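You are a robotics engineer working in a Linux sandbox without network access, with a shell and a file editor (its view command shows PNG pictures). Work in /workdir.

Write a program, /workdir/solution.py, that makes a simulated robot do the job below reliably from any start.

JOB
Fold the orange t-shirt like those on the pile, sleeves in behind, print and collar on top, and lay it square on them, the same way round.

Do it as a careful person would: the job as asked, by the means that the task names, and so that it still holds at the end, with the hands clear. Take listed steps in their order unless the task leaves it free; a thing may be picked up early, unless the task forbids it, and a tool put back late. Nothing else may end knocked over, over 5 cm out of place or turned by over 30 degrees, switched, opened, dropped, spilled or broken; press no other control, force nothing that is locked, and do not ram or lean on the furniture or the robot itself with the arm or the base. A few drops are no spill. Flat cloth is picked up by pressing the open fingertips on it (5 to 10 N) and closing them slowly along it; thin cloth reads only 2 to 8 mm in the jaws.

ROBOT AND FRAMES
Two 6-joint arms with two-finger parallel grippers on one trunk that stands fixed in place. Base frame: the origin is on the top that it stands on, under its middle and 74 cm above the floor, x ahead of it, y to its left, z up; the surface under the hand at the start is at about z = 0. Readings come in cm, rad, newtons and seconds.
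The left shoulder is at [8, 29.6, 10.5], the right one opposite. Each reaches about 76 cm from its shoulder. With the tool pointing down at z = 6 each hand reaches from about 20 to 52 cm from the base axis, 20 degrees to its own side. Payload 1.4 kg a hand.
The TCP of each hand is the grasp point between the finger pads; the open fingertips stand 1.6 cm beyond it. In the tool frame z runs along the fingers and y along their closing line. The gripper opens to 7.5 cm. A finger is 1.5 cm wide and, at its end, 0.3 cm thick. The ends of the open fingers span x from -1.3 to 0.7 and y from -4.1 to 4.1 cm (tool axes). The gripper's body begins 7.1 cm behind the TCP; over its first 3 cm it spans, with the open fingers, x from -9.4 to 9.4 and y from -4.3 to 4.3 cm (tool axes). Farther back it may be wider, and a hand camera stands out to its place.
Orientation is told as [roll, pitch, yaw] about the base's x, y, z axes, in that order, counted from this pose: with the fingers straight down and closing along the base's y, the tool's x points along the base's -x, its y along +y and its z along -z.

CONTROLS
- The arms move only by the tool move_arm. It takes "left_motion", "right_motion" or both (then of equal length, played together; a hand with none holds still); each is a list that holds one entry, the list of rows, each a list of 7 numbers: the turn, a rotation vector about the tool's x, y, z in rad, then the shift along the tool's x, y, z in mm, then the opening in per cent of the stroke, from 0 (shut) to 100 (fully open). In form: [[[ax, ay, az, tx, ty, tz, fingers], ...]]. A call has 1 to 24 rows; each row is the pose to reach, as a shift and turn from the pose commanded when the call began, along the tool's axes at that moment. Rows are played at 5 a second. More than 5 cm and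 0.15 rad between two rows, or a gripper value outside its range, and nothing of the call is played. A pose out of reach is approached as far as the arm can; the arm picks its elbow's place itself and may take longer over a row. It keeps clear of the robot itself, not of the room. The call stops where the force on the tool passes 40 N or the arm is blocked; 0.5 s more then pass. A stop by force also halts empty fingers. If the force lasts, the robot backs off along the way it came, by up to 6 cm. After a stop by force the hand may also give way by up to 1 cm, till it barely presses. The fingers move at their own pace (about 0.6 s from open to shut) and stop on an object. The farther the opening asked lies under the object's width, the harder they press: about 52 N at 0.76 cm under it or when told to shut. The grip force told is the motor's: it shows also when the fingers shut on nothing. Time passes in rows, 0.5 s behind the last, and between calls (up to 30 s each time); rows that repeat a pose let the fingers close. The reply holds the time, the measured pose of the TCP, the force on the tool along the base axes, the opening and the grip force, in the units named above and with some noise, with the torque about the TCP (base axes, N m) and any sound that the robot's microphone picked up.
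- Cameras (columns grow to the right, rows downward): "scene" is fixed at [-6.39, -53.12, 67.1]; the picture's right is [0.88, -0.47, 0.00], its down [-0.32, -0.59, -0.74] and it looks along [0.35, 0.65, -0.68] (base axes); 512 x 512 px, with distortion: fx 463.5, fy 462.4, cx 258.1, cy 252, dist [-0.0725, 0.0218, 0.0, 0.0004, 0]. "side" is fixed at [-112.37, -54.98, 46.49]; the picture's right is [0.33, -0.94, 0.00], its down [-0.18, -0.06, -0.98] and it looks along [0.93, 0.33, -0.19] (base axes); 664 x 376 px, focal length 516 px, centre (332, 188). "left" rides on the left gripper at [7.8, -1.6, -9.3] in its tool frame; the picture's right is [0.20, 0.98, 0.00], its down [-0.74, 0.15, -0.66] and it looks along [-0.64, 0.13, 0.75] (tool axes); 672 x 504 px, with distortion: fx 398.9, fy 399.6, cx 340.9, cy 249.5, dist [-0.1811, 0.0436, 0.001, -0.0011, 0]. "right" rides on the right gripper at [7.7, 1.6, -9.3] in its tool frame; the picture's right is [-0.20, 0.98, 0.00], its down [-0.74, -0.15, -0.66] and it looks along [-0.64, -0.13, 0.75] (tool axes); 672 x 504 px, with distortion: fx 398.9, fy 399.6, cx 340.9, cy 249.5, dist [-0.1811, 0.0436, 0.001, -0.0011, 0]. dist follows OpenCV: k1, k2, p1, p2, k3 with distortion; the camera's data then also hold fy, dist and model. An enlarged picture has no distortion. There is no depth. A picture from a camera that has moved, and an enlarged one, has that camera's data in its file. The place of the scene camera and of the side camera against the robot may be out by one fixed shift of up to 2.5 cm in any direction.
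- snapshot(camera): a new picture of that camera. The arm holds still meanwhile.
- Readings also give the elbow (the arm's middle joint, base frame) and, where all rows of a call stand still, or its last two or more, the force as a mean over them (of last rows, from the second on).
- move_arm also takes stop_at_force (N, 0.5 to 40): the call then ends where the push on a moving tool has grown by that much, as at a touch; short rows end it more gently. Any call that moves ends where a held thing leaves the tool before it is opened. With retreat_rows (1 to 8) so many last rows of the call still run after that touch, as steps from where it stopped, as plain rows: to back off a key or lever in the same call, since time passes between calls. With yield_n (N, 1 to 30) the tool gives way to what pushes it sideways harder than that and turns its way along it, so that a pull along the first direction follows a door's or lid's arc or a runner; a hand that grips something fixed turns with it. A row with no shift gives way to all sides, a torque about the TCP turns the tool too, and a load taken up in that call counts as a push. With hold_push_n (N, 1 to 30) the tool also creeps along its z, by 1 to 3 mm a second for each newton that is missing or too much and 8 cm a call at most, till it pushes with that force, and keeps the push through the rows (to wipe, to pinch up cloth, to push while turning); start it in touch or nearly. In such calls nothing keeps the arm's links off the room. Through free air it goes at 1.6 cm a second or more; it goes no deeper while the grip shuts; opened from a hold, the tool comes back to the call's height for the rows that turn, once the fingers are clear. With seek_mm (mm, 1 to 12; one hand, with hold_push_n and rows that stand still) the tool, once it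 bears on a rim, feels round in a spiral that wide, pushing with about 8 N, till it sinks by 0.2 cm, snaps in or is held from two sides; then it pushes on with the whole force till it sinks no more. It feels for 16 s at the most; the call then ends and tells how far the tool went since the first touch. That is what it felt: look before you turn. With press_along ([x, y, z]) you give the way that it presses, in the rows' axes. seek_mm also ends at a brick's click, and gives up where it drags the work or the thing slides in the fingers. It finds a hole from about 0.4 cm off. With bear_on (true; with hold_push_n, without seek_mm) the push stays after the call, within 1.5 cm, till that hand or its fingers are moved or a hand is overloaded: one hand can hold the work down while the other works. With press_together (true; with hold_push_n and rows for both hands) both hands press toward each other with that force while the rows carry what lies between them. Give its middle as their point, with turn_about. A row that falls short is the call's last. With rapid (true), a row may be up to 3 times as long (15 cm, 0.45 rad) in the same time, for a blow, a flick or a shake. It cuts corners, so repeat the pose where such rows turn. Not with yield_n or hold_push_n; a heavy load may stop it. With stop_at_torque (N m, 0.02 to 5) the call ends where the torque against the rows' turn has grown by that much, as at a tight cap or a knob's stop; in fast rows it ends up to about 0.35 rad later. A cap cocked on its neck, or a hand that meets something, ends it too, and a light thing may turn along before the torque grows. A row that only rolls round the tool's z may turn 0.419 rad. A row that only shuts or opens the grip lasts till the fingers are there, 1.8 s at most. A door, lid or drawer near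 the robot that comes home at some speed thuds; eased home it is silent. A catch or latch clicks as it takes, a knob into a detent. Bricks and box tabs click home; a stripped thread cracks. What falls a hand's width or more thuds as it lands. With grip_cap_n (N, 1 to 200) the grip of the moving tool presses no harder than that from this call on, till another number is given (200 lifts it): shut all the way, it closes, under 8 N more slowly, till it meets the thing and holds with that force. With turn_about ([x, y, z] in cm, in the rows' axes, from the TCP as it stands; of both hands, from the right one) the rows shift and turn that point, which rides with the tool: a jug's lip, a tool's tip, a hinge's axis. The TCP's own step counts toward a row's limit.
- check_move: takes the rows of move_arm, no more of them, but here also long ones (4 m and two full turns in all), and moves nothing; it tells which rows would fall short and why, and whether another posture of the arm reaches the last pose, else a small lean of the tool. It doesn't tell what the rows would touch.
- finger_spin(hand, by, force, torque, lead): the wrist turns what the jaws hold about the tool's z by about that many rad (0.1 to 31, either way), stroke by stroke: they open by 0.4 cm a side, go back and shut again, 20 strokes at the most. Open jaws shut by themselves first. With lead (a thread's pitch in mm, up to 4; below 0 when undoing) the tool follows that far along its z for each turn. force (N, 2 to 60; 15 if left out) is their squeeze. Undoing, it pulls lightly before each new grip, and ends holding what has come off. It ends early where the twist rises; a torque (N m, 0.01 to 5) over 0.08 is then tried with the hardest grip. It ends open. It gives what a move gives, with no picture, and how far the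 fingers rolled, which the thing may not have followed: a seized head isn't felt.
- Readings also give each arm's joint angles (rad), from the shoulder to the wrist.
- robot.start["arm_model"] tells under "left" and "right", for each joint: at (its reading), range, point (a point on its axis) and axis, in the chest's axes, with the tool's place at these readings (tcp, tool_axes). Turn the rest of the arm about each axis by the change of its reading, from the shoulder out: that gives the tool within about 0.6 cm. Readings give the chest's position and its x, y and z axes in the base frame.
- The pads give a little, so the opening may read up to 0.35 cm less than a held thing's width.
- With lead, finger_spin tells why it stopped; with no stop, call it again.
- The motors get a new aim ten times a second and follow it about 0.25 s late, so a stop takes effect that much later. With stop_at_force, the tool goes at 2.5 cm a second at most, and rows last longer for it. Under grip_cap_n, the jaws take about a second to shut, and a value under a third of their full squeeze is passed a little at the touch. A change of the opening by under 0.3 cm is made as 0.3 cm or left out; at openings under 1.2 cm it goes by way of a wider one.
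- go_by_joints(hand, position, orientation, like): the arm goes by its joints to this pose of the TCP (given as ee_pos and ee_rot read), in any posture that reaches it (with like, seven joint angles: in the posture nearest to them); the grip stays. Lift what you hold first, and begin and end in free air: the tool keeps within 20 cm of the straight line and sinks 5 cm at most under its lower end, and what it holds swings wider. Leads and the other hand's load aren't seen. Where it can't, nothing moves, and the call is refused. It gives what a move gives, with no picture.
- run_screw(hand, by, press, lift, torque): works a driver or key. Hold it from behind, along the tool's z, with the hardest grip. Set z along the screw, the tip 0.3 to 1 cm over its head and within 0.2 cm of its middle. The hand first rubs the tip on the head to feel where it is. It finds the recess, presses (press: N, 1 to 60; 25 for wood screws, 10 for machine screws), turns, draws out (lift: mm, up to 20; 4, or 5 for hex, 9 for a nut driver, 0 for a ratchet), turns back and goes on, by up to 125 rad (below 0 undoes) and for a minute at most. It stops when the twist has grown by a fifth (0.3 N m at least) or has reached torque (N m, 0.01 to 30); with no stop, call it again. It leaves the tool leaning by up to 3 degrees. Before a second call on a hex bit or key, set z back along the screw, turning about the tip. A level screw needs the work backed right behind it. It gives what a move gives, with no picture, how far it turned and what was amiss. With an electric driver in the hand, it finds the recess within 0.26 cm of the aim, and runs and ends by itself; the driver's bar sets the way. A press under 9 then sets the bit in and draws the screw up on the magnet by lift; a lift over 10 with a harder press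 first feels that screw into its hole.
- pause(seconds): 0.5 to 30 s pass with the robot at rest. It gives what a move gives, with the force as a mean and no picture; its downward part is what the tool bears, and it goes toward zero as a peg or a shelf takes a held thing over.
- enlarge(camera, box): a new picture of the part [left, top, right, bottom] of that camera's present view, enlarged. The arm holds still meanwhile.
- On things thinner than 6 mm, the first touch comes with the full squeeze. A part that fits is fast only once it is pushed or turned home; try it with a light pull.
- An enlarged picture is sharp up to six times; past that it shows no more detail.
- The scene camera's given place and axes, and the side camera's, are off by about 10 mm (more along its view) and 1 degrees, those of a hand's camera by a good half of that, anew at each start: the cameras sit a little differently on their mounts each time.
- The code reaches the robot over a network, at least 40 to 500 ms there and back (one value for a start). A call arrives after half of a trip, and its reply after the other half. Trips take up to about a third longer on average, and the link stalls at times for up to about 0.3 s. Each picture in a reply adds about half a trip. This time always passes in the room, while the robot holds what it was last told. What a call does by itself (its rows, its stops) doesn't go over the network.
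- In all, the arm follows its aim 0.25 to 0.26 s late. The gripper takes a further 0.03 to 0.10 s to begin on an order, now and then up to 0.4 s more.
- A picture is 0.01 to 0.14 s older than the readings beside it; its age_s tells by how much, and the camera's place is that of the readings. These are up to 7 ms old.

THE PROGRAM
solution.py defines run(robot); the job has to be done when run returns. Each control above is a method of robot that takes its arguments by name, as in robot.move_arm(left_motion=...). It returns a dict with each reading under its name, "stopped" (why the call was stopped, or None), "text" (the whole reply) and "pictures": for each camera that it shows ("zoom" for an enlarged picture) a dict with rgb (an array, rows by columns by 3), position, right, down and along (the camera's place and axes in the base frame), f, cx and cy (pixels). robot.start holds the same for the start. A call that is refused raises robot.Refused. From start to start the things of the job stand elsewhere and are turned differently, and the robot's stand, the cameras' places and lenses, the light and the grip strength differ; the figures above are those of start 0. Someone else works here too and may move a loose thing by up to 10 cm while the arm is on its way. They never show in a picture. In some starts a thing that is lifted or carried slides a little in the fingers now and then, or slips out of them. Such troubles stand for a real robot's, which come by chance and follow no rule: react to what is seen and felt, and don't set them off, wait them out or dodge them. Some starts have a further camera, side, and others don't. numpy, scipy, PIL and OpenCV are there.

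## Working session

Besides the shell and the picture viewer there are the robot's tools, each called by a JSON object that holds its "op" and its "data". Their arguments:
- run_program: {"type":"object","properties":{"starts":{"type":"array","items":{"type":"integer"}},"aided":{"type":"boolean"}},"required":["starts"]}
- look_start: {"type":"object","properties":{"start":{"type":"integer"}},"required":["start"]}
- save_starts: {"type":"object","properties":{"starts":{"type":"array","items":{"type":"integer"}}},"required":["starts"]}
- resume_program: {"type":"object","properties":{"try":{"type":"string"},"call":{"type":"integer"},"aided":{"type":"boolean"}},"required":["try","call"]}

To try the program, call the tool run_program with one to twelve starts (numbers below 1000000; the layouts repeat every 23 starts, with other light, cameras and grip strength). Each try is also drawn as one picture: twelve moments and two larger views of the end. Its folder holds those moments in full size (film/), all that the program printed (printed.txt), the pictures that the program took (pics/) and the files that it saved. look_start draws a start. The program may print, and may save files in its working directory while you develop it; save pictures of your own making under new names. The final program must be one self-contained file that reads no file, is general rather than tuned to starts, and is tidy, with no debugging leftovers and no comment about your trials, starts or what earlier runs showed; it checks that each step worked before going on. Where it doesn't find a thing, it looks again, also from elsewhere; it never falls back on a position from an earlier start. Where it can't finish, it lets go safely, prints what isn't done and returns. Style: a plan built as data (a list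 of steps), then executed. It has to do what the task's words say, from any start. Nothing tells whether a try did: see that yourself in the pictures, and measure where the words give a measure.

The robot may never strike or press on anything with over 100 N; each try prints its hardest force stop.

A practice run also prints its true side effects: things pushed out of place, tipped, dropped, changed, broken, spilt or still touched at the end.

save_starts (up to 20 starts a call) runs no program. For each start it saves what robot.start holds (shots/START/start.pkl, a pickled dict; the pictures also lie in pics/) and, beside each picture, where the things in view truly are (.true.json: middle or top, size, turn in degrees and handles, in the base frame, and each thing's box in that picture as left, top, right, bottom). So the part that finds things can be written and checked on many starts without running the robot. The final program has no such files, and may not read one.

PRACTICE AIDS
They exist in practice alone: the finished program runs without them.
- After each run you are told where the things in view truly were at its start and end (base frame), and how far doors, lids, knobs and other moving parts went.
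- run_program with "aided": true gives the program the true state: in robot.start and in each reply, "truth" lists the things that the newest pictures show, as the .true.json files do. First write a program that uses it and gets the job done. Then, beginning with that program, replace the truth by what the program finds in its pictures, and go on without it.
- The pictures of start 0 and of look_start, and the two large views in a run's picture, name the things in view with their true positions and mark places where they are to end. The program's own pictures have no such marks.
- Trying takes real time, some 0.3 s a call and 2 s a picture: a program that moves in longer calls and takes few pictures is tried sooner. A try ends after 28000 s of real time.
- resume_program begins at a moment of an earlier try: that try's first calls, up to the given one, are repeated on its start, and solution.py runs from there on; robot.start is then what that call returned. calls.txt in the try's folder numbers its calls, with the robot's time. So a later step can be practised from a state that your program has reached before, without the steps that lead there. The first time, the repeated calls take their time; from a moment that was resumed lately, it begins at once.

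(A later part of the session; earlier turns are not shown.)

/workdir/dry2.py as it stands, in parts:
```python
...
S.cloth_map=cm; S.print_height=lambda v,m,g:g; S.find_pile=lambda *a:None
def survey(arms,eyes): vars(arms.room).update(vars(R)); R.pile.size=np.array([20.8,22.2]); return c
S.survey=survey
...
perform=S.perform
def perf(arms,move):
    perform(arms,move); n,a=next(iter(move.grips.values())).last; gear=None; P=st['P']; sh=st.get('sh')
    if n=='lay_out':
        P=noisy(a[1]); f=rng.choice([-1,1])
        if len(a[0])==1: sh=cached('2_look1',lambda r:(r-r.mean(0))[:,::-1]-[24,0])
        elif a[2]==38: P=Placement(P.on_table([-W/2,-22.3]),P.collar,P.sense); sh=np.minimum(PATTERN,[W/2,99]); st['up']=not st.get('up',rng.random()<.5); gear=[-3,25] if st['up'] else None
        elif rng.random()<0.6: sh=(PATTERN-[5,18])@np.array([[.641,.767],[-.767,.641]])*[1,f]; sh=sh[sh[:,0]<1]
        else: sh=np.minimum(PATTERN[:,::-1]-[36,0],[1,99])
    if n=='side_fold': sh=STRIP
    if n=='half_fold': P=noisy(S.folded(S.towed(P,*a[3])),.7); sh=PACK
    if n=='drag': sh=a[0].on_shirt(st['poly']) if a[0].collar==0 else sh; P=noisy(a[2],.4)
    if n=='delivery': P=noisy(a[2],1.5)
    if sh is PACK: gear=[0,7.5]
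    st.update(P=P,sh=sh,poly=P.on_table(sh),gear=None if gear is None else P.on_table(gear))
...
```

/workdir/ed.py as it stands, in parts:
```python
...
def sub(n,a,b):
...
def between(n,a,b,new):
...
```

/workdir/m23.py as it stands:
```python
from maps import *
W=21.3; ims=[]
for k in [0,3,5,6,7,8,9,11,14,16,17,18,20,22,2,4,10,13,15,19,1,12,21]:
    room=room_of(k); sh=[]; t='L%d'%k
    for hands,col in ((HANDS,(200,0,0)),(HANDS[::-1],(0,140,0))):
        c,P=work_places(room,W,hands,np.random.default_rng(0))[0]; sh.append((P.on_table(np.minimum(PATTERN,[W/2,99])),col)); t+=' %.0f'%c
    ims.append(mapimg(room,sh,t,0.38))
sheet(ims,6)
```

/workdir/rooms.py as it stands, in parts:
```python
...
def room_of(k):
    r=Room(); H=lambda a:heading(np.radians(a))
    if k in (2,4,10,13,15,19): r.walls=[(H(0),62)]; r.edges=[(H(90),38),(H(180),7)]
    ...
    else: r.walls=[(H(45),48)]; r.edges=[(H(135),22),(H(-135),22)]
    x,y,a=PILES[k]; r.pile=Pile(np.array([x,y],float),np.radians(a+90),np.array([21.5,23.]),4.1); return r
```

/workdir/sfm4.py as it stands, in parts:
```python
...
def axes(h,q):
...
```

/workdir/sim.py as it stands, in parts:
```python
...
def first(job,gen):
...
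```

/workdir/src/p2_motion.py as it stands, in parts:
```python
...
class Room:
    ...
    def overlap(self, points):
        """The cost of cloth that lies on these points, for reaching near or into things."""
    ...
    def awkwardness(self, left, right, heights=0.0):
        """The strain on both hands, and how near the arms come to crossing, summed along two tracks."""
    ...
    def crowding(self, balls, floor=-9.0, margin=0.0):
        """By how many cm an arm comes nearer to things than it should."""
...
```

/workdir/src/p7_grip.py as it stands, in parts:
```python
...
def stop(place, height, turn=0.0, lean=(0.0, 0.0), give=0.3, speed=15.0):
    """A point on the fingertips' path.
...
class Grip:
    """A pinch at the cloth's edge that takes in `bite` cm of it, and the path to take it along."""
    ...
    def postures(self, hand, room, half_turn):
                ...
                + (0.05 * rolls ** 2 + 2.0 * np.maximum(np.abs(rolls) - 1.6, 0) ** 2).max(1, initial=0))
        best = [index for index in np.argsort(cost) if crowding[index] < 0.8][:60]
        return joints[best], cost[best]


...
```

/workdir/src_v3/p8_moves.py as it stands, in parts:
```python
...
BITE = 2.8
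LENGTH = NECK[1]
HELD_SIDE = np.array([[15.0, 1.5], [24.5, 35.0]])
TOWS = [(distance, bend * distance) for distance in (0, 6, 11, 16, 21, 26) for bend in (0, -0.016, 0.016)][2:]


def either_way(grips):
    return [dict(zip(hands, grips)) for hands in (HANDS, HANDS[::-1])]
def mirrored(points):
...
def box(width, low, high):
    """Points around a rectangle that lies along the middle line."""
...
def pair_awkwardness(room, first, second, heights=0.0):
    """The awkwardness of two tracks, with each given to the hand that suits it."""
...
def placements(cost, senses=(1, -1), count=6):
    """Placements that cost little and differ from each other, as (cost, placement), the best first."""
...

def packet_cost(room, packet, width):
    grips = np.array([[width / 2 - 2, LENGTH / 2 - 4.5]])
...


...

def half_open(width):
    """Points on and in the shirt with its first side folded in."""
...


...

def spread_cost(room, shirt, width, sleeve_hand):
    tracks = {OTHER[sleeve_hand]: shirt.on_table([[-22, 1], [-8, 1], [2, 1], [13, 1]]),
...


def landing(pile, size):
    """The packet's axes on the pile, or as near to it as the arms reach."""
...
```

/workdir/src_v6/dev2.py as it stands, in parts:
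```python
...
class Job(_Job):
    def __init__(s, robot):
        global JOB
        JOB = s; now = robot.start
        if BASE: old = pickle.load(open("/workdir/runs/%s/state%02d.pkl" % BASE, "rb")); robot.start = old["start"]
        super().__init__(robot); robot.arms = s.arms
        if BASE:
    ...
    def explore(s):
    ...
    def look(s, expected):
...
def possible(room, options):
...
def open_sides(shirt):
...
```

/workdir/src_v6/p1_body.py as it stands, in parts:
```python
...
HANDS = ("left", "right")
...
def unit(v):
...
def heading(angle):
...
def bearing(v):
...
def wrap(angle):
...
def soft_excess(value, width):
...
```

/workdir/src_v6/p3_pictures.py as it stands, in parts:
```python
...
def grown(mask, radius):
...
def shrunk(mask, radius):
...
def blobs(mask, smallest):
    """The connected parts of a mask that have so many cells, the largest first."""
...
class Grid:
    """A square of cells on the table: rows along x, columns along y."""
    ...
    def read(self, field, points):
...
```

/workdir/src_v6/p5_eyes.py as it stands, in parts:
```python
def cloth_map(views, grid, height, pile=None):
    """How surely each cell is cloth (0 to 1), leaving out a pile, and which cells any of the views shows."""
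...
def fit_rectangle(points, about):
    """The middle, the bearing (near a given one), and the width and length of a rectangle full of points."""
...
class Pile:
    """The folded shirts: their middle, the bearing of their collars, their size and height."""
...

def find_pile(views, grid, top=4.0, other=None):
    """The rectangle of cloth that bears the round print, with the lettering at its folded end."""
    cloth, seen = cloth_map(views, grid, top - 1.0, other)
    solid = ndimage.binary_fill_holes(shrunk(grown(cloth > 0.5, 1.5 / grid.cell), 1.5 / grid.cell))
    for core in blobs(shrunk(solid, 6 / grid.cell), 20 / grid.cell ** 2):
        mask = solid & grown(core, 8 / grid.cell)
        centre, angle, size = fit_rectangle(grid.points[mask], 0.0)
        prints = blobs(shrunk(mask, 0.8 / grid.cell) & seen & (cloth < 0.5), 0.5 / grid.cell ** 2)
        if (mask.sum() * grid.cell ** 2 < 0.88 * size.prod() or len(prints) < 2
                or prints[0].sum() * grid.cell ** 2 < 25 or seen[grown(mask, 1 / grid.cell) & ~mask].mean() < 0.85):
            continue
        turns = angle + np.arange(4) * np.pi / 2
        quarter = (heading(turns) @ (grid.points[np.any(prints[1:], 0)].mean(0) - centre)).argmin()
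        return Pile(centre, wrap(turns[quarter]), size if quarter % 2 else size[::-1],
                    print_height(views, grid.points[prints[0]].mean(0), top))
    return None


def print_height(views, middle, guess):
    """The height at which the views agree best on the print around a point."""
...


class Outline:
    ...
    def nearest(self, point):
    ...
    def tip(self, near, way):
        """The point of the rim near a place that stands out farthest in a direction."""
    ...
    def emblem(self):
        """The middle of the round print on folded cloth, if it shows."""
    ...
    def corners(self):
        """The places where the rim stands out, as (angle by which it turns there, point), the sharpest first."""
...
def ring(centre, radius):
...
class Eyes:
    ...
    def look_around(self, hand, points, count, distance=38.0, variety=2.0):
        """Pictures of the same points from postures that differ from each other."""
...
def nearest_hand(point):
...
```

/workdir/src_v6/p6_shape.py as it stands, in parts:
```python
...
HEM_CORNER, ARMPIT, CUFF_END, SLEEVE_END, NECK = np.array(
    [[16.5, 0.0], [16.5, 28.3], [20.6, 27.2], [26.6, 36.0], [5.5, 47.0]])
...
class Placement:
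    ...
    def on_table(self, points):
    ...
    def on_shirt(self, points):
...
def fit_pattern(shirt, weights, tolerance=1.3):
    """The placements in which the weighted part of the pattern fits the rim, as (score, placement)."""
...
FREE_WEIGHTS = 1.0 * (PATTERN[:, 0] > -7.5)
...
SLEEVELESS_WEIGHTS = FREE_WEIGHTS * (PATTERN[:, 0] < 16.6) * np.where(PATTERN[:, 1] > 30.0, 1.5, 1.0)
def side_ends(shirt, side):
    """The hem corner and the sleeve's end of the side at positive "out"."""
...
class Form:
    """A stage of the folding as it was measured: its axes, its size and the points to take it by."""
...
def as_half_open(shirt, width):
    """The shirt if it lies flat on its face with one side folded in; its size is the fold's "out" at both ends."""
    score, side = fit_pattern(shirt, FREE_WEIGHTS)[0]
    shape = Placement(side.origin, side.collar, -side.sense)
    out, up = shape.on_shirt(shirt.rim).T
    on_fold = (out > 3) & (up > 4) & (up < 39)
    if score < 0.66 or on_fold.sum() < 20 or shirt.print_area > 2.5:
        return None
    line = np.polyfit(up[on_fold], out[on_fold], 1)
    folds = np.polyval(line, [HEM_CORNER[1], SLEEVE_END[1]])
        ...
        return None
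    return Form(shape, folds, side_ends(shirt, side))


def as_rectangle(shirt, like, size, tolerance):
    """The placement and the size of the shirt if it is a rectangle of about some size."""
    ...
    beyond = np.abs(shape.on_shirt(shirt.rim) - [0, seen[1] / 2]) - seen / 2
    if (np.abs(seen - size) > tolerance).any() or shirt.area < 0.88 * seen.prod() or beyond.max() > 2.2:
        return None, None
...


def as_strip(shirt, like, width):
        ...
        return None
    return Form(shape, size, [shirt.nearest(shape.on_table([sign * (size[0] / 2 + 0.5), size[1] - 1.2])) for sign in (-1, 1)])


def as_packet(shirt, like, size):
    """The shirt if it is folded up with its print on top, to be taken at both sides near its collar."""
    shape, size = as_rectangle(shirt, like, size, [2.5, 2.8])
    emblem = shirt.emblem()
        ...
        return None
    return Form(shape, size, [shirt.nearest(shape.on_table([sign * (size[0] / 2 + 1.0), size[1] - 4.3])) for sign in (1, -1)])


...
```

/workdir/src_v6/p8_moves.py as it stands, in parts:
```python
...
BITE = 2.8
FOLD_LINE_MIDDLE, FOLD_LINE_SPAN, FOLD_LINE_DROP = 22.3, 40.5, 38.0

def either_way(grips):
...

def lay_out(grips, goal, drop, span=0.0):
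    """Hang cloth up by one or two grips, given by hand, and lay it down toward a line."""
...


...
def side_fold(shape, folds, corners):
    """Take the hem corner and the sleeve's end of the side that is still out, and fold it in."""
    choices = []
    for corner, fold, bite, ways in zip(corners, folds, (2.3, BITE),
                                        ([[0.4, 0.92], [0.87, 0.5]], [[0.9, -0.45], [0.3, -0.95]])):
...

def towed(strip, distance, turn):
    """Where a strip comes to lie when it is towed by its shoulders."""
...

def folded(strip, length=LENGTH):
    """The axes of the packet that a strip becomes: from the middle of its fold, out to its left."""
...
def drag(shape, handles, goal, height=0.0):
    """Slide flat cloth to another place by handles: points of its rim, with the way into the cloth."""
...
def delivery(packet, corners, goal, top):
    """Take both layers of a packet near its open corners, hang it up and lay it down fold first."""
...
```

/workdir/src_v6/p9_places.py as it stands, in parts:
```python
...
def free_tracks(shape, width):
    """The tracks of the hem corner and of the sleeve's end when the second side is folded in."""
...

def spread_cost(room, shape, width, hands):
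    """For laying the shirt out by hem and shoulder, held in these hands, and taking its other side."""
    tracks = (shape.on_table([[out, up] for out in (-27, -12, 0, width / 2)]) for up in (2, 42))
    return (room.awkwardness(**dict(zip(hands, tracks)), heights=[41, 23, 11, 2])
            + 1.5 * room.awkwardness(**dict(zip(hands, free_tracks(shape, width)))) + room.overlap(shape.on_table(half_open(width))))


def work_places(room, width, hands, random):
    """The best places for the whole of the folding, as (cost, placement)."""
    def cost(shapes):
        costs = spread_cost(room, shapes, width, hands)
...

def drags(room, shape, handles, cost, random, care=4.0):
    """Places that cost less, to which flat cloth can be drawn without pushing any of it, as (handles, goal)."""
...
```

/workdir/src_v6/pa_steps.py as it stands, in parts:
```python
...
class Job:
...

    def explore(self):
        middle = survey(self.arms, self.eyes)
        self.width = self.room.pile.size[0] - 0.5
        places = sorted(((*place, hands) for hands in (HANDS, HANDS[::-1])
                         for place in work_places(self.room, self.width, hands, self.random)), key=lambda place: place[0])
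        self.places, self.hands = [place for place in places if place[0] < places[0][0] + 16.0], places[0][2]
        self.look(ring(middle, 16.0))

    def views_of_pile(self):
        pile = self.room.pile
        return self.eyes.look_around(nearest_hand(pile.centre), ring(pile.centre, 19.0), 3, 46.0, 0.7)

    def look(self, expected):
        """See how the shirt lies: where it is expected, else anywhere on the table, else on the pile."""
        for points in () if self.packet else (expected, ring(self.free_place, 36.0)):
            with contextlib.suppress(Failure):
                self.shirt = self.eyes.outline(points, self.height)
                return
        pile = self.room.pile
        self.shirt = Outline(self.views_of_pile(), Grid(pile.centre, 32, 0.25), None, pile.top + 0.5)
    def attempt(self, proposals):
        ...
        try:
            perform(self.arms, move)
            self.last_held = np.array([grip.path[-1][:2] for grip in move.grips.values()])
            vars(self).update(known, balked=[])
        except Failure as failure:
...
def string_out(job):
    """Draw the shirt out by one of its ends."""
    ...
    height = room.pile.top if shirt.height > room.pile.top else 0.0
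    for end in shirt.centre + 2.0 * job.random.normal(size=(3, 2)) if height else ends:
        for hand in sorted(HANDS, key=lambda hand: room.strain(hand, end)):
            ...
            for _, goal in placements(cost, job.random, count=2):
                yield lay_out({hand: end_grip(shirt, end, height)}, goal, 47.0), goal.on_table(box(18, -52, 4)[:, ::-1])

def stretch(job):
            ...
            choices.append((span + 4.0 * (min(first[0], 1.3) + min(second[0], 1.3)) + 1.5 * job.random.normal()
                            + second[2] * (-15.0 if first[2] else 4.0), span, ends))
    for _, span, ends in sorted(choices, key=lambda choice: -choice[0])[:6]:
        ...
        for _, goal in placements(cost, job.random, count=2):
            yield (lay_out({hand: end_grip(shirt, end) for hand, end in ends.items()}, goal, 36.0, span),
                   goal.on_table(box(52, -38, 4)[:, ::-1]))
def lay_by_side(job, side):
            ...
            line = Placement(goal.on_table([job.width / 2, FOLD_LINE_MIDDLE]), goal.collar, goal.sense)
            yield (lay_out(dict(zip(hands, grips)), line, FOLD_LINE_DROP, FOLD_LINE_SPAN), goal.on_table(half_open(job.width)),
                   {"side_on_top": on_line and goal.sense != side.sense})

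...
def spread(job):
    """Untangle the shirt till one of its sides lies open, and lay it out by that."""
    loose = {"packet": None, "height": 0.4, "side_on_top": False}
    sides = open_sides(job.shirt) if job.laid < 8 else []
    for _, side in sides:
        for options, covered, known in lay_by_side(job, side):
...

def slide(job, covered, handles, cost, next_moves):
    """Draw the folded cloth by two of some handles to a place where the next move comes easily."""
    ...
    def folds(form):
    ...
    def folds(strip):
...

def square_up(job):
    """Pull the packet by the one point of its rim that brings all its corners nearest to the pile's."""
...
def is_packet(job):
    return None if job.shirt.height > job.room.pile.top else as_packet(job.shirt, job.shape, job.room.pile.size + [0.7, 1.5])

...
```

```bash
cd /workdir && export OMP_NUM_THREADS=1 && cat > /tmp/e3.py <<'EOF'
import sys; sys.path.insert(0,'/workdir')
from ed import *
sub('p7','if crowding[index] < 0.8][:60]','if crowding[index] < 0.8][:50]')
sub('p8','FOLD_LINE_MIDDLE, FOLD_LINE_SPAN, FOLD_LINE_DROP = 22.3, 40.5, 38.0','FOLD_LINE_MIDDLE, FOLD_LINE_SPAN, FOLD_LINE_DROPS = 22.3, 40.5, (26.0, 36.5)')
between('p8','def lay_out(','def folded(','''def lay_out(grips, goal, drops, span=0.0, widest=None):
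    """Hang cloth up by one or two grips, given by hand, and lay it down toward a line.

    Under each grip it hangs down by one of the drops; two hands draw it taut, to the widest span at most."""
    points, top = [grip.point for grip in grips.values()], max(drops)
    turn = wrap(goal.collar - bearing(points[-1] - points[0])) if span else 0.0
    grips = {hand: copy.copy(grip) for hand, grip in grips.items()}
    for grip, up, drop in zip(grips.values(), (-span / 2, span / 2), drops):
        grip.widest = widest
        grip.path = [stop(grip.point, 12 + 6 * grip.height, give=3, speed=18)] + [
            stop(goal.on_table([out, up]), z, turn, lean * goal.axes[0], give, speed) for out, z, lean, give, speed in (
                (6 - drop, top + 7, 0, 5, 25), (-5.5 - drop, top + 3.5, -0.2, 2.0, 15),
                (-2 - min(drop, 0.68 * top), 0.68 * top, -0.3, 1.5, 18),
                (-4.5, 9, -0.5, 1.0, 20), (-1.2, 4, -0.7, 1.0, 13), (-1.2, 1.5, -0.8, 0.7, 12))]
    return [grips]


def arch(start, goal, land, inward, splay=0.0):
    """The path that folds cloth over: the part in the air hangs straight down, and the pinch ends as its mirror image."""
    back, top = unit(start - goal), (np.linalg.norm(start - goal) + land) / 2
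    turn, behind = -2 * wrap(bearing(inward) - bearing(-back)), inward - 2 * (inward @ back) * back
    return [stop(start - 0.85 * top * back, 0.85 * top, 0.35 * turn, splay + 0.1 * behind, 0.9, 16),
            stop(start - 1.15 * top * back, 0.85 * top, 0.65 * turn, splay + 0.35 * behind, 0.5, 12),
            stop(goal, land, turn, splay + 0.75 * behind, 0.3, 12)]


def side_fold(shape, folds, corners):
    """Take the hem corner and the sleeve's end of the side that is still out, draw it smooth and fold it in."""
    def grip(corner, smooth, fold, slant, aside):
        way = heading(slant)
        held = mirrored(smooth) + [0, aside] + BITE * way
        start, goal = shape.on_table(held), shape.on_table(mirrored(held) - [2 * fold - 2.0, 0])
        return Grip(corner + aside * shape.axes[1], way @ shape.axes,
                    [stop(start, 2.5, speed=10)] + arch(start, goal, 1.2, way @ shape.axes), slack=0.25)

    hems = [grip(corners[0], HEM_CORNER - [0.3, -0.3], folds[0], slant, 3.0 * (0.8 - slant)) for slant in (0.15, 0.7)]
    sleeves = [grip(corners[1], SLEEVE_END - [1.0, 0.7], folds[1], slant, 0.0) for slant in (0.1, -0.6)]
    return [option for grips in itertools.product(hems, sleeves) for option in either_way(grips)]


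def half_fold(strip, length, corners):
    """Take a strip's shoulders and lay them on its hem."""
    def grip(corner, sign, slant):
        way = -np.array([sign * np.sin(slant), np.cos(slant)])
        edge = strip.on_shirt(corner) + 3.0 * (0.8 - slant) * np.array([-0.92 * sign, 0.4])
        held = edge + BITE * way
        goal = [held[0] + 0.6 * sign, length - held[1] - 2.2]
        return Grip(strip.on_table(edge), way @ strip.axes, slack=0.2,
                    path=arch(strip.on_table(held), strip.on_table(goal), 1.8, way @ strip.axes, -0.3 * sign * strip.axes[0]))

    choices = [[grip(corner, sign, slant) for slant in (0.15, 0.65)] for corner, sign in zip(corners, (-1, 1))]
    return [option for grips in itertools.product(*choices) for option in either_way(grips)]


''')
sub('p9','''TOWS = [(distance, bend * distance) for distance in (0, 6, 11, 16, 21, 26) for bend in (0, -0.016, 0.016)][2:]


''','')
between('p9','def packet_cost','def half_open','''def turning_cost(room, packet):
    """For turning a packet the way round that the pile is."""
    return soft_excess(np.abs(wrap(packet.collar - room.pile.collar)) - 1.2, 0.15)


def packet_cost(room, packet, width):
    """For taking a packet near its open corners."""
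    grips = np.array([[width / 2, PACKET_HOLD], [width / 2 - 3, 8.0]])
    return (room.awkwardness(packet.on_table(grips), packet.on_table(mirrored(grips)), [0, 22])
            + 30.0 * turning_cost(room, packet) ** 2)


def strip_cost(room, strip, width):
    """For the half fold and for the grip after it."""
    track = np.array([[width / 2 - 1.5, up] for up in (LENGTH - 2, LENGTH / 2, 1.5)])
    return (pair_awkwardness(room, strip.on_table(track), strip.on_table(mirrored(track)), [0, 20, 1])
            + np.sqrt(1 + packet_cost(room, folded(strip), width)))


''')
between('p9','def spread_cost','def drags','''def spread_cost(room, shape, width, hands):
    """For laying the shirt out by hem and shoulder, held in these hands, and for the folds after that."""
    tracks = (shape.on_table([[out + width / 2, up] for out in (-4 - drop, -26, -10, 0)])
              for up, drop in zip((2, 42), FOLD_LINE_DROPS))
    return (room.awkwardness(**dict(zip(hands, tracks)), heights=[39, 25, 13, 2])
            + 1.5 * room.awkwardness(**dict(zip(hands, free_tracks(shape, width))))
            + room.overlap(shape.on_table(half_open(width))) + 4.0 * turning_cost(room, folded(shape)))


''')
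sub('p9','def drags(room, shape, handles, cost, random, care=4.0):','def drags(room, shape, handles, cost, random, care):')
sub('p6','''LENGTH = NECK[1]
''','''LENGTH = NECK[1]
PACKET_HOLD = LENGTH / 2 - 5.5
''')
sub('p6','''    score, side = fit_pattern(shirt, FREE_WEIGHTS)[0]
    shape = Placement''','''    score, side = fit_pattern(shirt, 0.25 * FREE_WEIGHTS + SLEEVELESS_WEIGHTS)[0]
    ends = side_ends(shirt, side)
    shape = Placement''')
sub('p6','''    if score < 0.66 or on_fold.sum() < 20 or shirt.print_area > 2.5:
        return None
''','''    if score < 0.76 or on_fold.sum() < 20 or shirt.print_area > 2.5:
        return None
    if (np.linalg.norm(side.on_shirt(np.array(ends)) - [HEM_CORNER, SLEEVE_END], axis=1) > [2.5, 7.0]).any():
        return None
''')
sub('p6','return Form(shape, folds, side_ends(shirt, side))','return Form(shape, folds, ends)')
sub('p6','''[shirt.nearest(shape.on_table([sign * (size[0] / 2 + 0.5), size[1] - 1.2])) for sign in (-1, 1)])''','''[shirt.tip(shape.on_table([sign * size[0] / 2, size[1] - 2.0]), [0.75 * sign, 0.65] @ shape.axes)
                              for sign in (-1, 1)])''')
sub('p6','size[1] - 4.3])) for sign in (1, -1)])','PACKET_HOLD])) for sign in (1, -1)])')
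sub('p6','shape, size = as_rectangle(shirt, like, size, [2.5, 2.8])','shape, size = as_rectangle(shirt, like, size, [3.0, 3.0])')
sub('p6','shirt.area < 0.88 * seen.prod()','shirt.area < 0.86 * seen.prod()')

between('p5','def find_pile(','def print_height','''def find_pile(views, grid, top=4.0, other=None):
    """The rectangle of cloth that bears the round print, which lies toward its folded end."""
    cloth, seen = cloth_map(views, grid, top - 1.0, other)
    solid = ndimage.binary_fill_holes(shrunk(grown(cloth > 0.5, 1.5 / grid.cell), 1.5 / grid.cell))
    for core in blobs(shrunk(solid, 6 / grid.cell), 20 / grid.cell ** 2):
        mask = solid & grown(core, 8 / grid.cell)
        centre, angle, size = fit_rectangle(grid.points[mask], 0.0)
        white = shrunk(mask, 0.8 / grid.cell) & seen & (cloth < 0.5)
        emblems = blobs(white, 25 / grid.cell ** 2)
        if mask.sum() * grid.cell ** 2 < 0.88 * size.prod() or not emblems or seen[grown(mask, 1 / grid.cell) & ~mask].mean() < 0.85:
            continue
        turns = angle + np.arange(4) * np.pi / 2
        quarter = (heading(turns) @ (grid.points[white].mean(0) - centre)).argmin()
        return Pile(centre, wrap(turns[quarter]), size[::-1] if quarter % 2 else size,
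                    print_height(views, grid.points[emblems[0]].mean(0), top))
    return None


''')
between('pa','    def explore(self):','    def look(self','''    def explore(self):
        middle = survey(self.arms, self.eyes)
        self.find_pile_again()
        self.width = self.room.pile.size[0] - 0.3
        places = sorted(((*place, hands) for hands in (HANDS, HANDS[::-1]) for place in placements(
            lambda shape: spread_cost(self.room, shape, self.width, hands), self.random)), key=lambda place: place[0])
        self.places, self.hands = [place for place in places if place[0] < places[0][0] + 16.0], places[0][2]
        self.free_place = places[0][1].on_table([-3, LENGTH / 2])
        self.look(ring(middle, 16.0))

    def views_of_pile(self):
        pile = self.room.pile
        return self.eyes.look_around(nearest_hand(pile.centre), ring(pile.centre, 19.0), 3, 46.0, 0.7)

    def find_pile_again(self, beside=None):
        pile = self.room.pile
        self.room.pile = find_pile(self.views_of_pile(), Grid(pile.centre, 28, 0.25), pile.top, beside) or pile

''')
sub('pa','''            perform(self.arms, move)
            self.last_held = np.array([grip.path[-1][:2] for grip in move.grips.values()])
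''','''            self.last_held = perform(self.arms, move)
''')
sub('pa','for end in shirt.centre + 2.0 * job.random.normal(size=(3, 2)) if height else ends:','for end in room.pile.centre + job.random.uniform(-5.0, 5.0, (3, 2)) @ room.pile.axes if height else ends:')
sub('pa','goal, 47.0), goal.on_table','goal, [45.0]), goal.on_table')
sub('pa','''    choices = []
    for first, second''','''    choices, short = [], 20.0 < np.linalg.norm(np.ptp(job.last_held, axis=0)) < 48.0
    for first, second''')
sub('pa','+ second[2] * (-15.0 if first[2] else 4.0), span, ends))','+ second[2] * (-15.0 if first[2] else 4.0) - 18.0 * short * (first[2] or second[2]), span, ends))')
sub('pa','goal, 36.0, span),','goal, [34.5, 34.5], span, 56.0),')
sub('pa','''line, FOLD_LINE_DROP, FOLD_LINE_SPAN), goal.on_table(half_open(job.width)),
                   {''','''line, FOLD_LINE_DROPS, FOLD_LINE_SPAN, 44.5 if on_line else 49.0),
                   goal.on_table(half_open(job.width)), {''')
sub('pa','''    loose = {"packet": None, "height": 0.4, "side_on_top": False}
''','''    if job.packet:
        job.packet = None
        job.look(ring(job.room.pile.centre, 24.0))
    loose = {"height": 0.4, "side_on_top": False}
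''')
sub('pa','''    sides = open_sides(job.shirt) if job.laid < 8 else []
''','''    if job.shirt.height > job.room.pile.top:
        yield from ((*proposal, {**loose, "laid": 0, "untangled": 1}) for proposal in string_out(job))
        return
    sides = open_sides(job.shirt) if job.laid < 8 else []
''')
between('pa','def slide(job','def square_up','''def here_or_elsewhere(job, next_move, easy, covered, handles, cost, care):
    """The next move where the cloth lies, or a slide by two of some handles to a place where it comes more easily."""
    room, form, handles = job.room, job.form, np.array(handles, float)
    handles[:, :2] = [form.shape.on_shirt(job.shirt.nearest(point)) for point in form.shape.on_table(handles[:, :2])]

    def effort(place):
        move = possible(room, next_move(Form(place, form.size, place.on_table(form.shape.on_shirt(np.array(form.handles)))))[0])
        return move.cost if move else 50.0 + cost(place)

    choices = [(effort(form.shape) - 0.6, next_move(form))]
    if choices[0][0] > easy:
        for pair, goal in drags(room, form.shape, handles, lambda goal: cost(goal) + room.overlap(goal.on_table(covered)),
                                job.random, care):
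            slide = drag(form.shape, pair, goal), goal.on_table(covered + 0.15 * (covered - covered.mean(0))), {"shape": goal}
            if possible(room, slide[0]):
                choices.append((effort(goal), slide))
                if choices[-1][0] < easy:
                    break
    return [proposal for _, proposal in sorted(choices, key=lambda choice: choice[0])]


def fold_side(job):
    def fold(form):
        lines = job.width / 2 + 0.5 * (job.width / 2 - form.size)
        return side_fold(form.shape, lines, form.handles), form.shape.on_table(box(25, -2, 49)), {"laid": 0}

    handles = [[job.width / 2, 4, -1, 0], [job.width / 2, 39, -1, 0], [0, 0, 0, 1], [-11, 0, 0, 1],
               [-16.5, 12, 1, 0], [-9, 45.5, 0.4, -1], [-19, 40.5, 0.5, -0.9]]
    return here_or_elsewhere(job, fold, 2.6, half_open(job.width), handles,
                             lambda goal: pair_awkwardness(job.room, *free_tracks(goal, job.width)), 2.0)


def fold_in_half(job):
    width, length = job.form.size

    def fold(strip):
        packet = folded(strip.shape, length)
        return (half_fold(strip.shape, length, strip.handles), packet.on_table(box(27, -3, 27)),
                {"shape": packet, "height": 1.3, "untangled": 0})

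    handles = [[sign * width / 2, up, -sign, 0] for up in (4, length - 7) for sign in (-1, 1)]
    return here_or_elsewhere(job, fold, 2.0, box(width, 0, length), handles, lambda goal: strip_cost(job.room, goal, width), 1.0)


def deliver(job):
    packet, size = job.form.shape, job.form.size
    job.find_pile_again(Pile(packet.on_table([0, size[1] / 2]), packet.collar, size, 2.0))
    pile = job.room.pile
    known = {"packet": (size, packet.on_shirt(job.shirt.emblem()) * [-1, 1] - [0, size[1] / 2])}

    def carry(form):
        return delivery(form.shape, form.handles, landing(pile, size), pile.top), None, known

    handles = [[sign * size[0] / 2, up, -sign, way] for up, way in ((0, 1), (PACKET_HOLD, 0)) for sign in (-1, 1)]
    return here_or_elsewhere(job, carry, 3.0, box(size[0], 0, size[1]), handles,
                             lambda goal: packet_cost(job.room, goal, size[0]), 1.0)


''')
sub('pa','job.room.pile.size + [0.7, 1.5])','job.room.pile.size + [0.5, 0.7])')
EOF
python3 /tmp/e3.py; ./build.sh src/dev2.py
python3 - <<'EOF'
import re
s=open('/workdir/m23.py').read().replace("work_places(room,W,hands,np.random.default_rng(0))[0]","next(placements(lambda p:spread_cost(room,p,W,hands),np.random.default_rng(0)))").replace('W=21.3','W=20.2'); open('/workdir/m23.py','w').write(s)
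s=open('/workdir/rooms.py').read().replace("[21.5,23.]","[20.5,22.]"); open('/workdir/rooms.py','w').write(s)
s=open('/workdir/dry2.py').read().replace("a[2]==38","a[2] is S.FOLD_LINE_DROPS").replace("S.folded(S.towed(P,*a[3]))","S.folded(P)").replace("W=21.3","W=20.2").replace("; R.pile.size=np.array([20.8,22.2])","").replace("23.7","22.8"); open('/workdir/dry2.py','w').write(s)
EOF
git diff --stat 2>/dev/null; grep -n "mirrored(shape.on_shirt(held))" src_v6/p8_moves.py; rm -f v/m.png; time python3 m23.py
```

```text
63:            goal = shape.on_table(mirrored(shape.on_shirt(held)) - [2 * fold + 1.7, 0])
real	0m16.552s
user	0m14.109s
sys	0m1.384s
```

View /workdir/v/m.png

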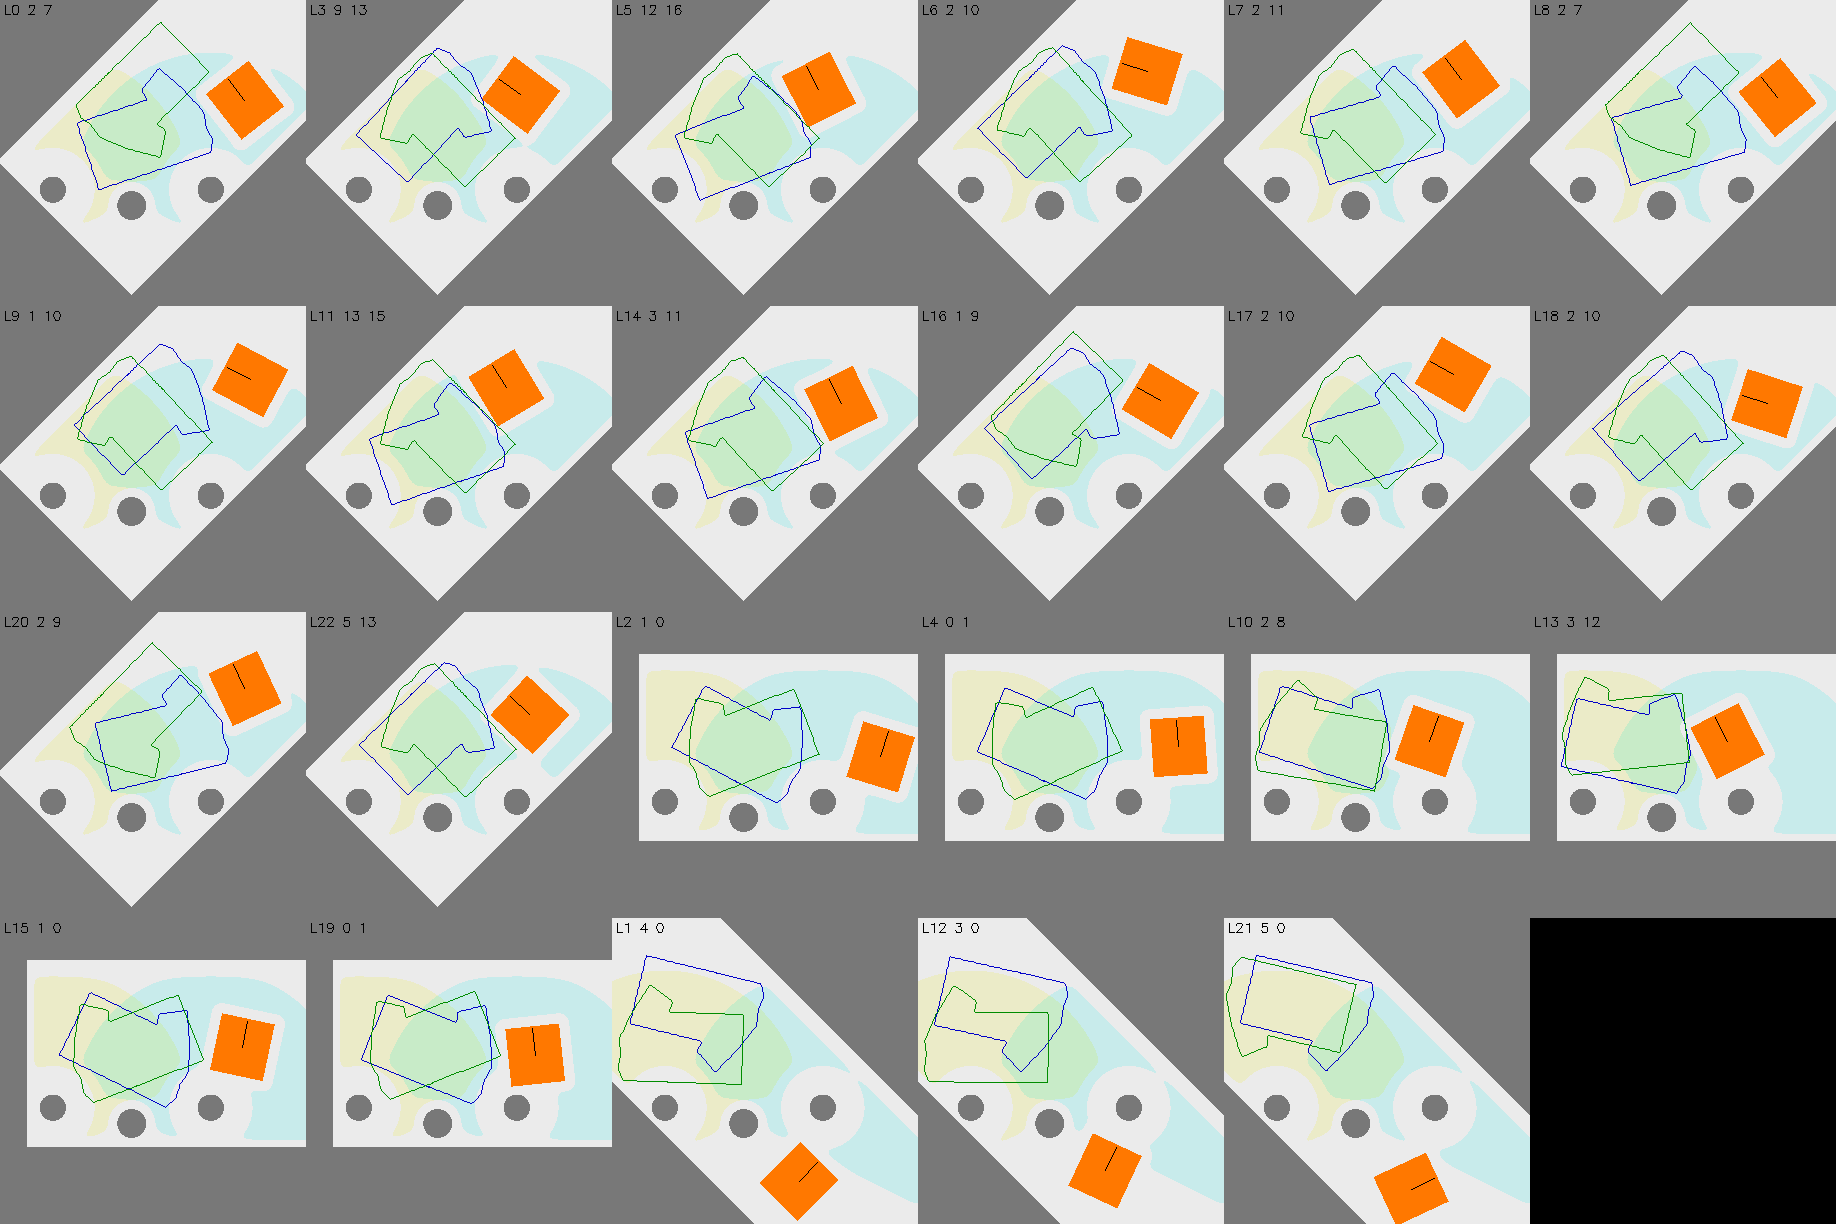

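```bash
cd /workdir && export OMP_NUM_THREADS=1 && python3 t33.py | tail -14; python3 seg.py 037 79 5 | cut -c1-150;  python3 seg.py 037 79 6 | cut -c1-150
```

```text
69 9 0.82 0.88 True w22.2 [16.8 -0.9 25.  34.1] fold [ 9.  10.1 11.  11.2 11.1] -> [ 9.  10.1 11.  11.5 11.6] [13.2 13.  11.9 10.8 10.3]
70 8 0.88 0.90 True w21.7 [15.4  0.3 25.2 35.1] fold [10.5 11.1 11.4 11.4 11.3] -> [10.2 10.4 10.5 10.4 10.3] [10.6 12.5 12.  11.2 10.3]
73 15 0.77 0.91 True w21.6 [16.   0.7 24.1 32.5] fold [10.2 10.9 11.  11.  11.3] -> [ 9.1 10.2 10.2 10.3 10.7] [11.7 12.1 10.9  9.9  9.4]
79 5 0.91 0.93 True w21.4 [16.7  0.  25.3 35.3] fold [11.6 11.4 11.7 11.4 11. ] -> [12.4 11.9 12.3 12.1 12.1] [10.2 11.5 10.9 10.2  9.4]
82 8 0.78 0.91 True w21.4 [15.8  0.8 23.9 33.3] fold [10.4 10.1  9.8 10.1  9.7] -> [ 9.5  9.8  9.8 10.1  9.5] [12.6 13.5 11.7  9.6  8.7]
278 7 0.77 0.87 True w21.7 [16.   0.8 25.6 32.2] fold [11.7 12.  11.5 10.8 10.2] -> [11.7 12.  11.4 10.6 10.5] [11.1 12.3 12.1 11.6 11. ]
75 4 0.84 0.91 True w20.8 [16.   0.3 25.7 33.7] fold [10.3 10.6 10.7 10.2  9.9] 
78 11 0.82 0.86 True w21.3 [15.6 -0.1 25.4 34.6] fold [ 8.4  9.4 10.6 11.3 12. ] 
78 13 0.64 0.86 True w21.3 [15.8  0.8 23.1 31.2] fold [11.5 11.5 11.1 10.4  9.7] 
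78 16 0.80 0.88 False w21.3 [16.2  0.4 25.2 33.2] fold [12.2 11.6 11.5 11.  10.1] 
85 16 0.54 0.73 True w21.5 [16.1  1.3 23.8 30.9] fold [ 9.8 14.3  9.8  9.2  8.3] 
91 13 0.76 0.91 True w20.9 [16.1  0.3 22.9 34.8] fold [10.2  9.8  9.4  9.1  8.2] 
73 13 0.84 0.91 True w21.6 [16.4 -0.2 25.4 34. ] fold [8.3 9.  9.8 9.9 9.9] 
72 6 0.85 0.86 True w21.3 [15.2  0.8 25.8 36.4] fold [ 7.   9.  10.  11.2 12.4] 
LOOK 5 @162 t=231 real=763 cpu=36 area 1379 print 0 views 2
   ok is_half_open [26.8 36.6] -100 [11.4 11.1]
  > side_fold/folds [26.8 36.6] -99 1 cost 0.2 after 0 L[43.1 33.5] R[45.4 -2. ]
#165 L10(42.4,33.3,9.1) e(0.0,-0.2,0.2) F(-7.6,-1.5,-2.6) w3.97 R10(44.6,-2.6,8.7) e(-0.0,-0.1,-0.0) F(-9.5,-7.5,-5.1) w4.0
#166 L2(42.9,33.5,4.2) e(-0.2,0.0,0.2) F(0.8,-0.4,2.2) w3.97 R2(45.1,-2.5,4.5) e(-0.2,-0.5,0.5) F(0.7,-0.3,2.3) w4.0
#167 L1(43.5,33.5,4.0) e(0.4,-0.0,0.0) F(-0.2,-0.4,2.8) w3.97 R1(45.6,-1.7,3.8) e(0.3,0.4,-0.2) F(2.5,0.4,2.2) w4.0
#168 L4(43.1,33.4,-0.0) e(0.2,0.1,0.9) F(0.4,-0.1,9.7) w3.97 R4(45.3,-1.7,0.1) e(0.5,0.7,1.5) F(7.3,3.7,11.1) w4.0
#169 L7(42.7,32.4,0.0) e(0.6,0.3,1.3) F(7.5,2.3,11.1) w0.19 R7(44.6,-1.0,0.1) e(1.2,0.8,2.2) F(7.2,2.7,11.7) w0.38
#170 L2(42.3,32.4,0.9) e(-0.1,0.0,-1.1) F(-1.8,0.2,-3.7) w0.19 R2(44.9,-0.4,1.9) e(0.6,0.7,-0.1) F(-4.5,-3.7,-2.4) w0.35
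   widths 0.19 0.35
#171 L12(33.2,33.2,0.8) e(0.3,-0.2,-0.4) F(4.3,1.1,1.5) w0.19 R12(20.8,3.6,1.0) e(0.1,0.5,-0.2) F(1.1,-0.4,4.2) w0.38
#172 L1(33.2,33.4,0.9) e(0.3,-0.0,-0.3) F(4.1,1.8,2.0) w2.48 R1(21.3,3.1,1.6) e(0.6,0.0,0.4) F(0.9,-1.1,1.2) w2.46
#173 L4(32.4,32.9,9.2) e(0.4,0.1,-0.6) F(-0.2,1.9,-3.0) w2.48 R4(18.7,5.2,7.9) e(-0.1,0.6,-1.3) F(0.4,0.1,-3.5) w2.46
LOOK 6 @179 t=257 real=841 cpu=39 area 1065 print 0 views 4
   ok is_strip [26.8 37.1] -101 [22.7 47.1]
  > half_fold/folds [26.8 37.1] -101 1 47.11975826345892 (21, 0.336) cost 4.0 after 0 L[27.9 -8.8] R[ 7.4 -5.6]
#182 L14(27.2,-9.0,8.6) e(-0.3,-0.7,-0.3) F(-7.0,6.4,-3.7) w3.97 R14(7.0,-6.2,8.6) e(0.1,0.5,-0.4) F(0.1,3.3,1.8) w3.97
#183 L2(27.4,-9.3,3.8) e(-0.4,-0.4,-0.2) F(-0.5,-1.9,3.2) w3.97 R2(7.3,-6.0,3.5) e(-0.1,-0.4,-0.5) F(-2.0,0.8,2.3) w3.97
#184 L1(28.8,-8.9,3.8) e(0.9,-0.1,-0.2) F(1.3,-3.2,3.5) w3.97 R1(7.6,-5.4,3.6) e(0.2,0.2,-0.4) F(-1.4,-0.7,-3.7) w3.97
#185 L4(28.5,-8.5,0.7) e(0.8,-0.6,2.0) F(-0.1,-2.6,9.9) w3.97 R4(7.6,-5.1,0.5) e(0.1,1.6,1.4) F(-2.0,-1.5,9.9) w3.97
#186 L7(27.9,-8.1,0.7) e(1.1,-1.8,2.6) F(3.2,-5.1,10.6) w0.27 R7(8.5,-4.1,0.6) e(-0.3,2.4,1.9) F(-4.2,-3.0,7.0) w0.46
#187 L2(27.5,-7.5,1.7) e(0.3,0.2,-0.3) F(-2.8,1.5,-2.9) w0.24 R2(8.4,-4.0,2.3) e(-0.2,0.8,0.2) F(-0.2,0.5,-4.5) w0.3
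   widths 0.24 0.3
#190 L24(38.8,-4.0,17.5) e(0.7,0.6,-1.5) F(11.5,-5.5,3.8) w0.24 R24(20.1,-6.7,19.6) e(0.2,0.6,-0.0) F(-0.5,-4.3,-4.6) w0.27
#191 L14(35.7,17.3,2.1) e(0.3,0.4,0.3) F(0.3,-0.4,2.6) w0.24 R14(16.5,15.0,2.6) e(0.2,0.0,0.8) F(0.5,0.6,3.8) w0.27
#194 L1(35.8,17.4,1.7) e(0.3,0.6,-0.1) F(0.7,-0.4,2.6) w2.54 R1(16.2,15.7,2.7) e(-0.1,0.8,0.8) F(-1.4,2.7,3.6) w2.46
#195 L4(36.8,20.8,8.4) e(0.3,0.8,-0.9) F(-0.9,-1.4,-3.2) w2.54 R4(14.0,13.6,9.2) e(-0.1,0.9,-0.3) F(1.0,-0.5,-3.8) w2.46
```

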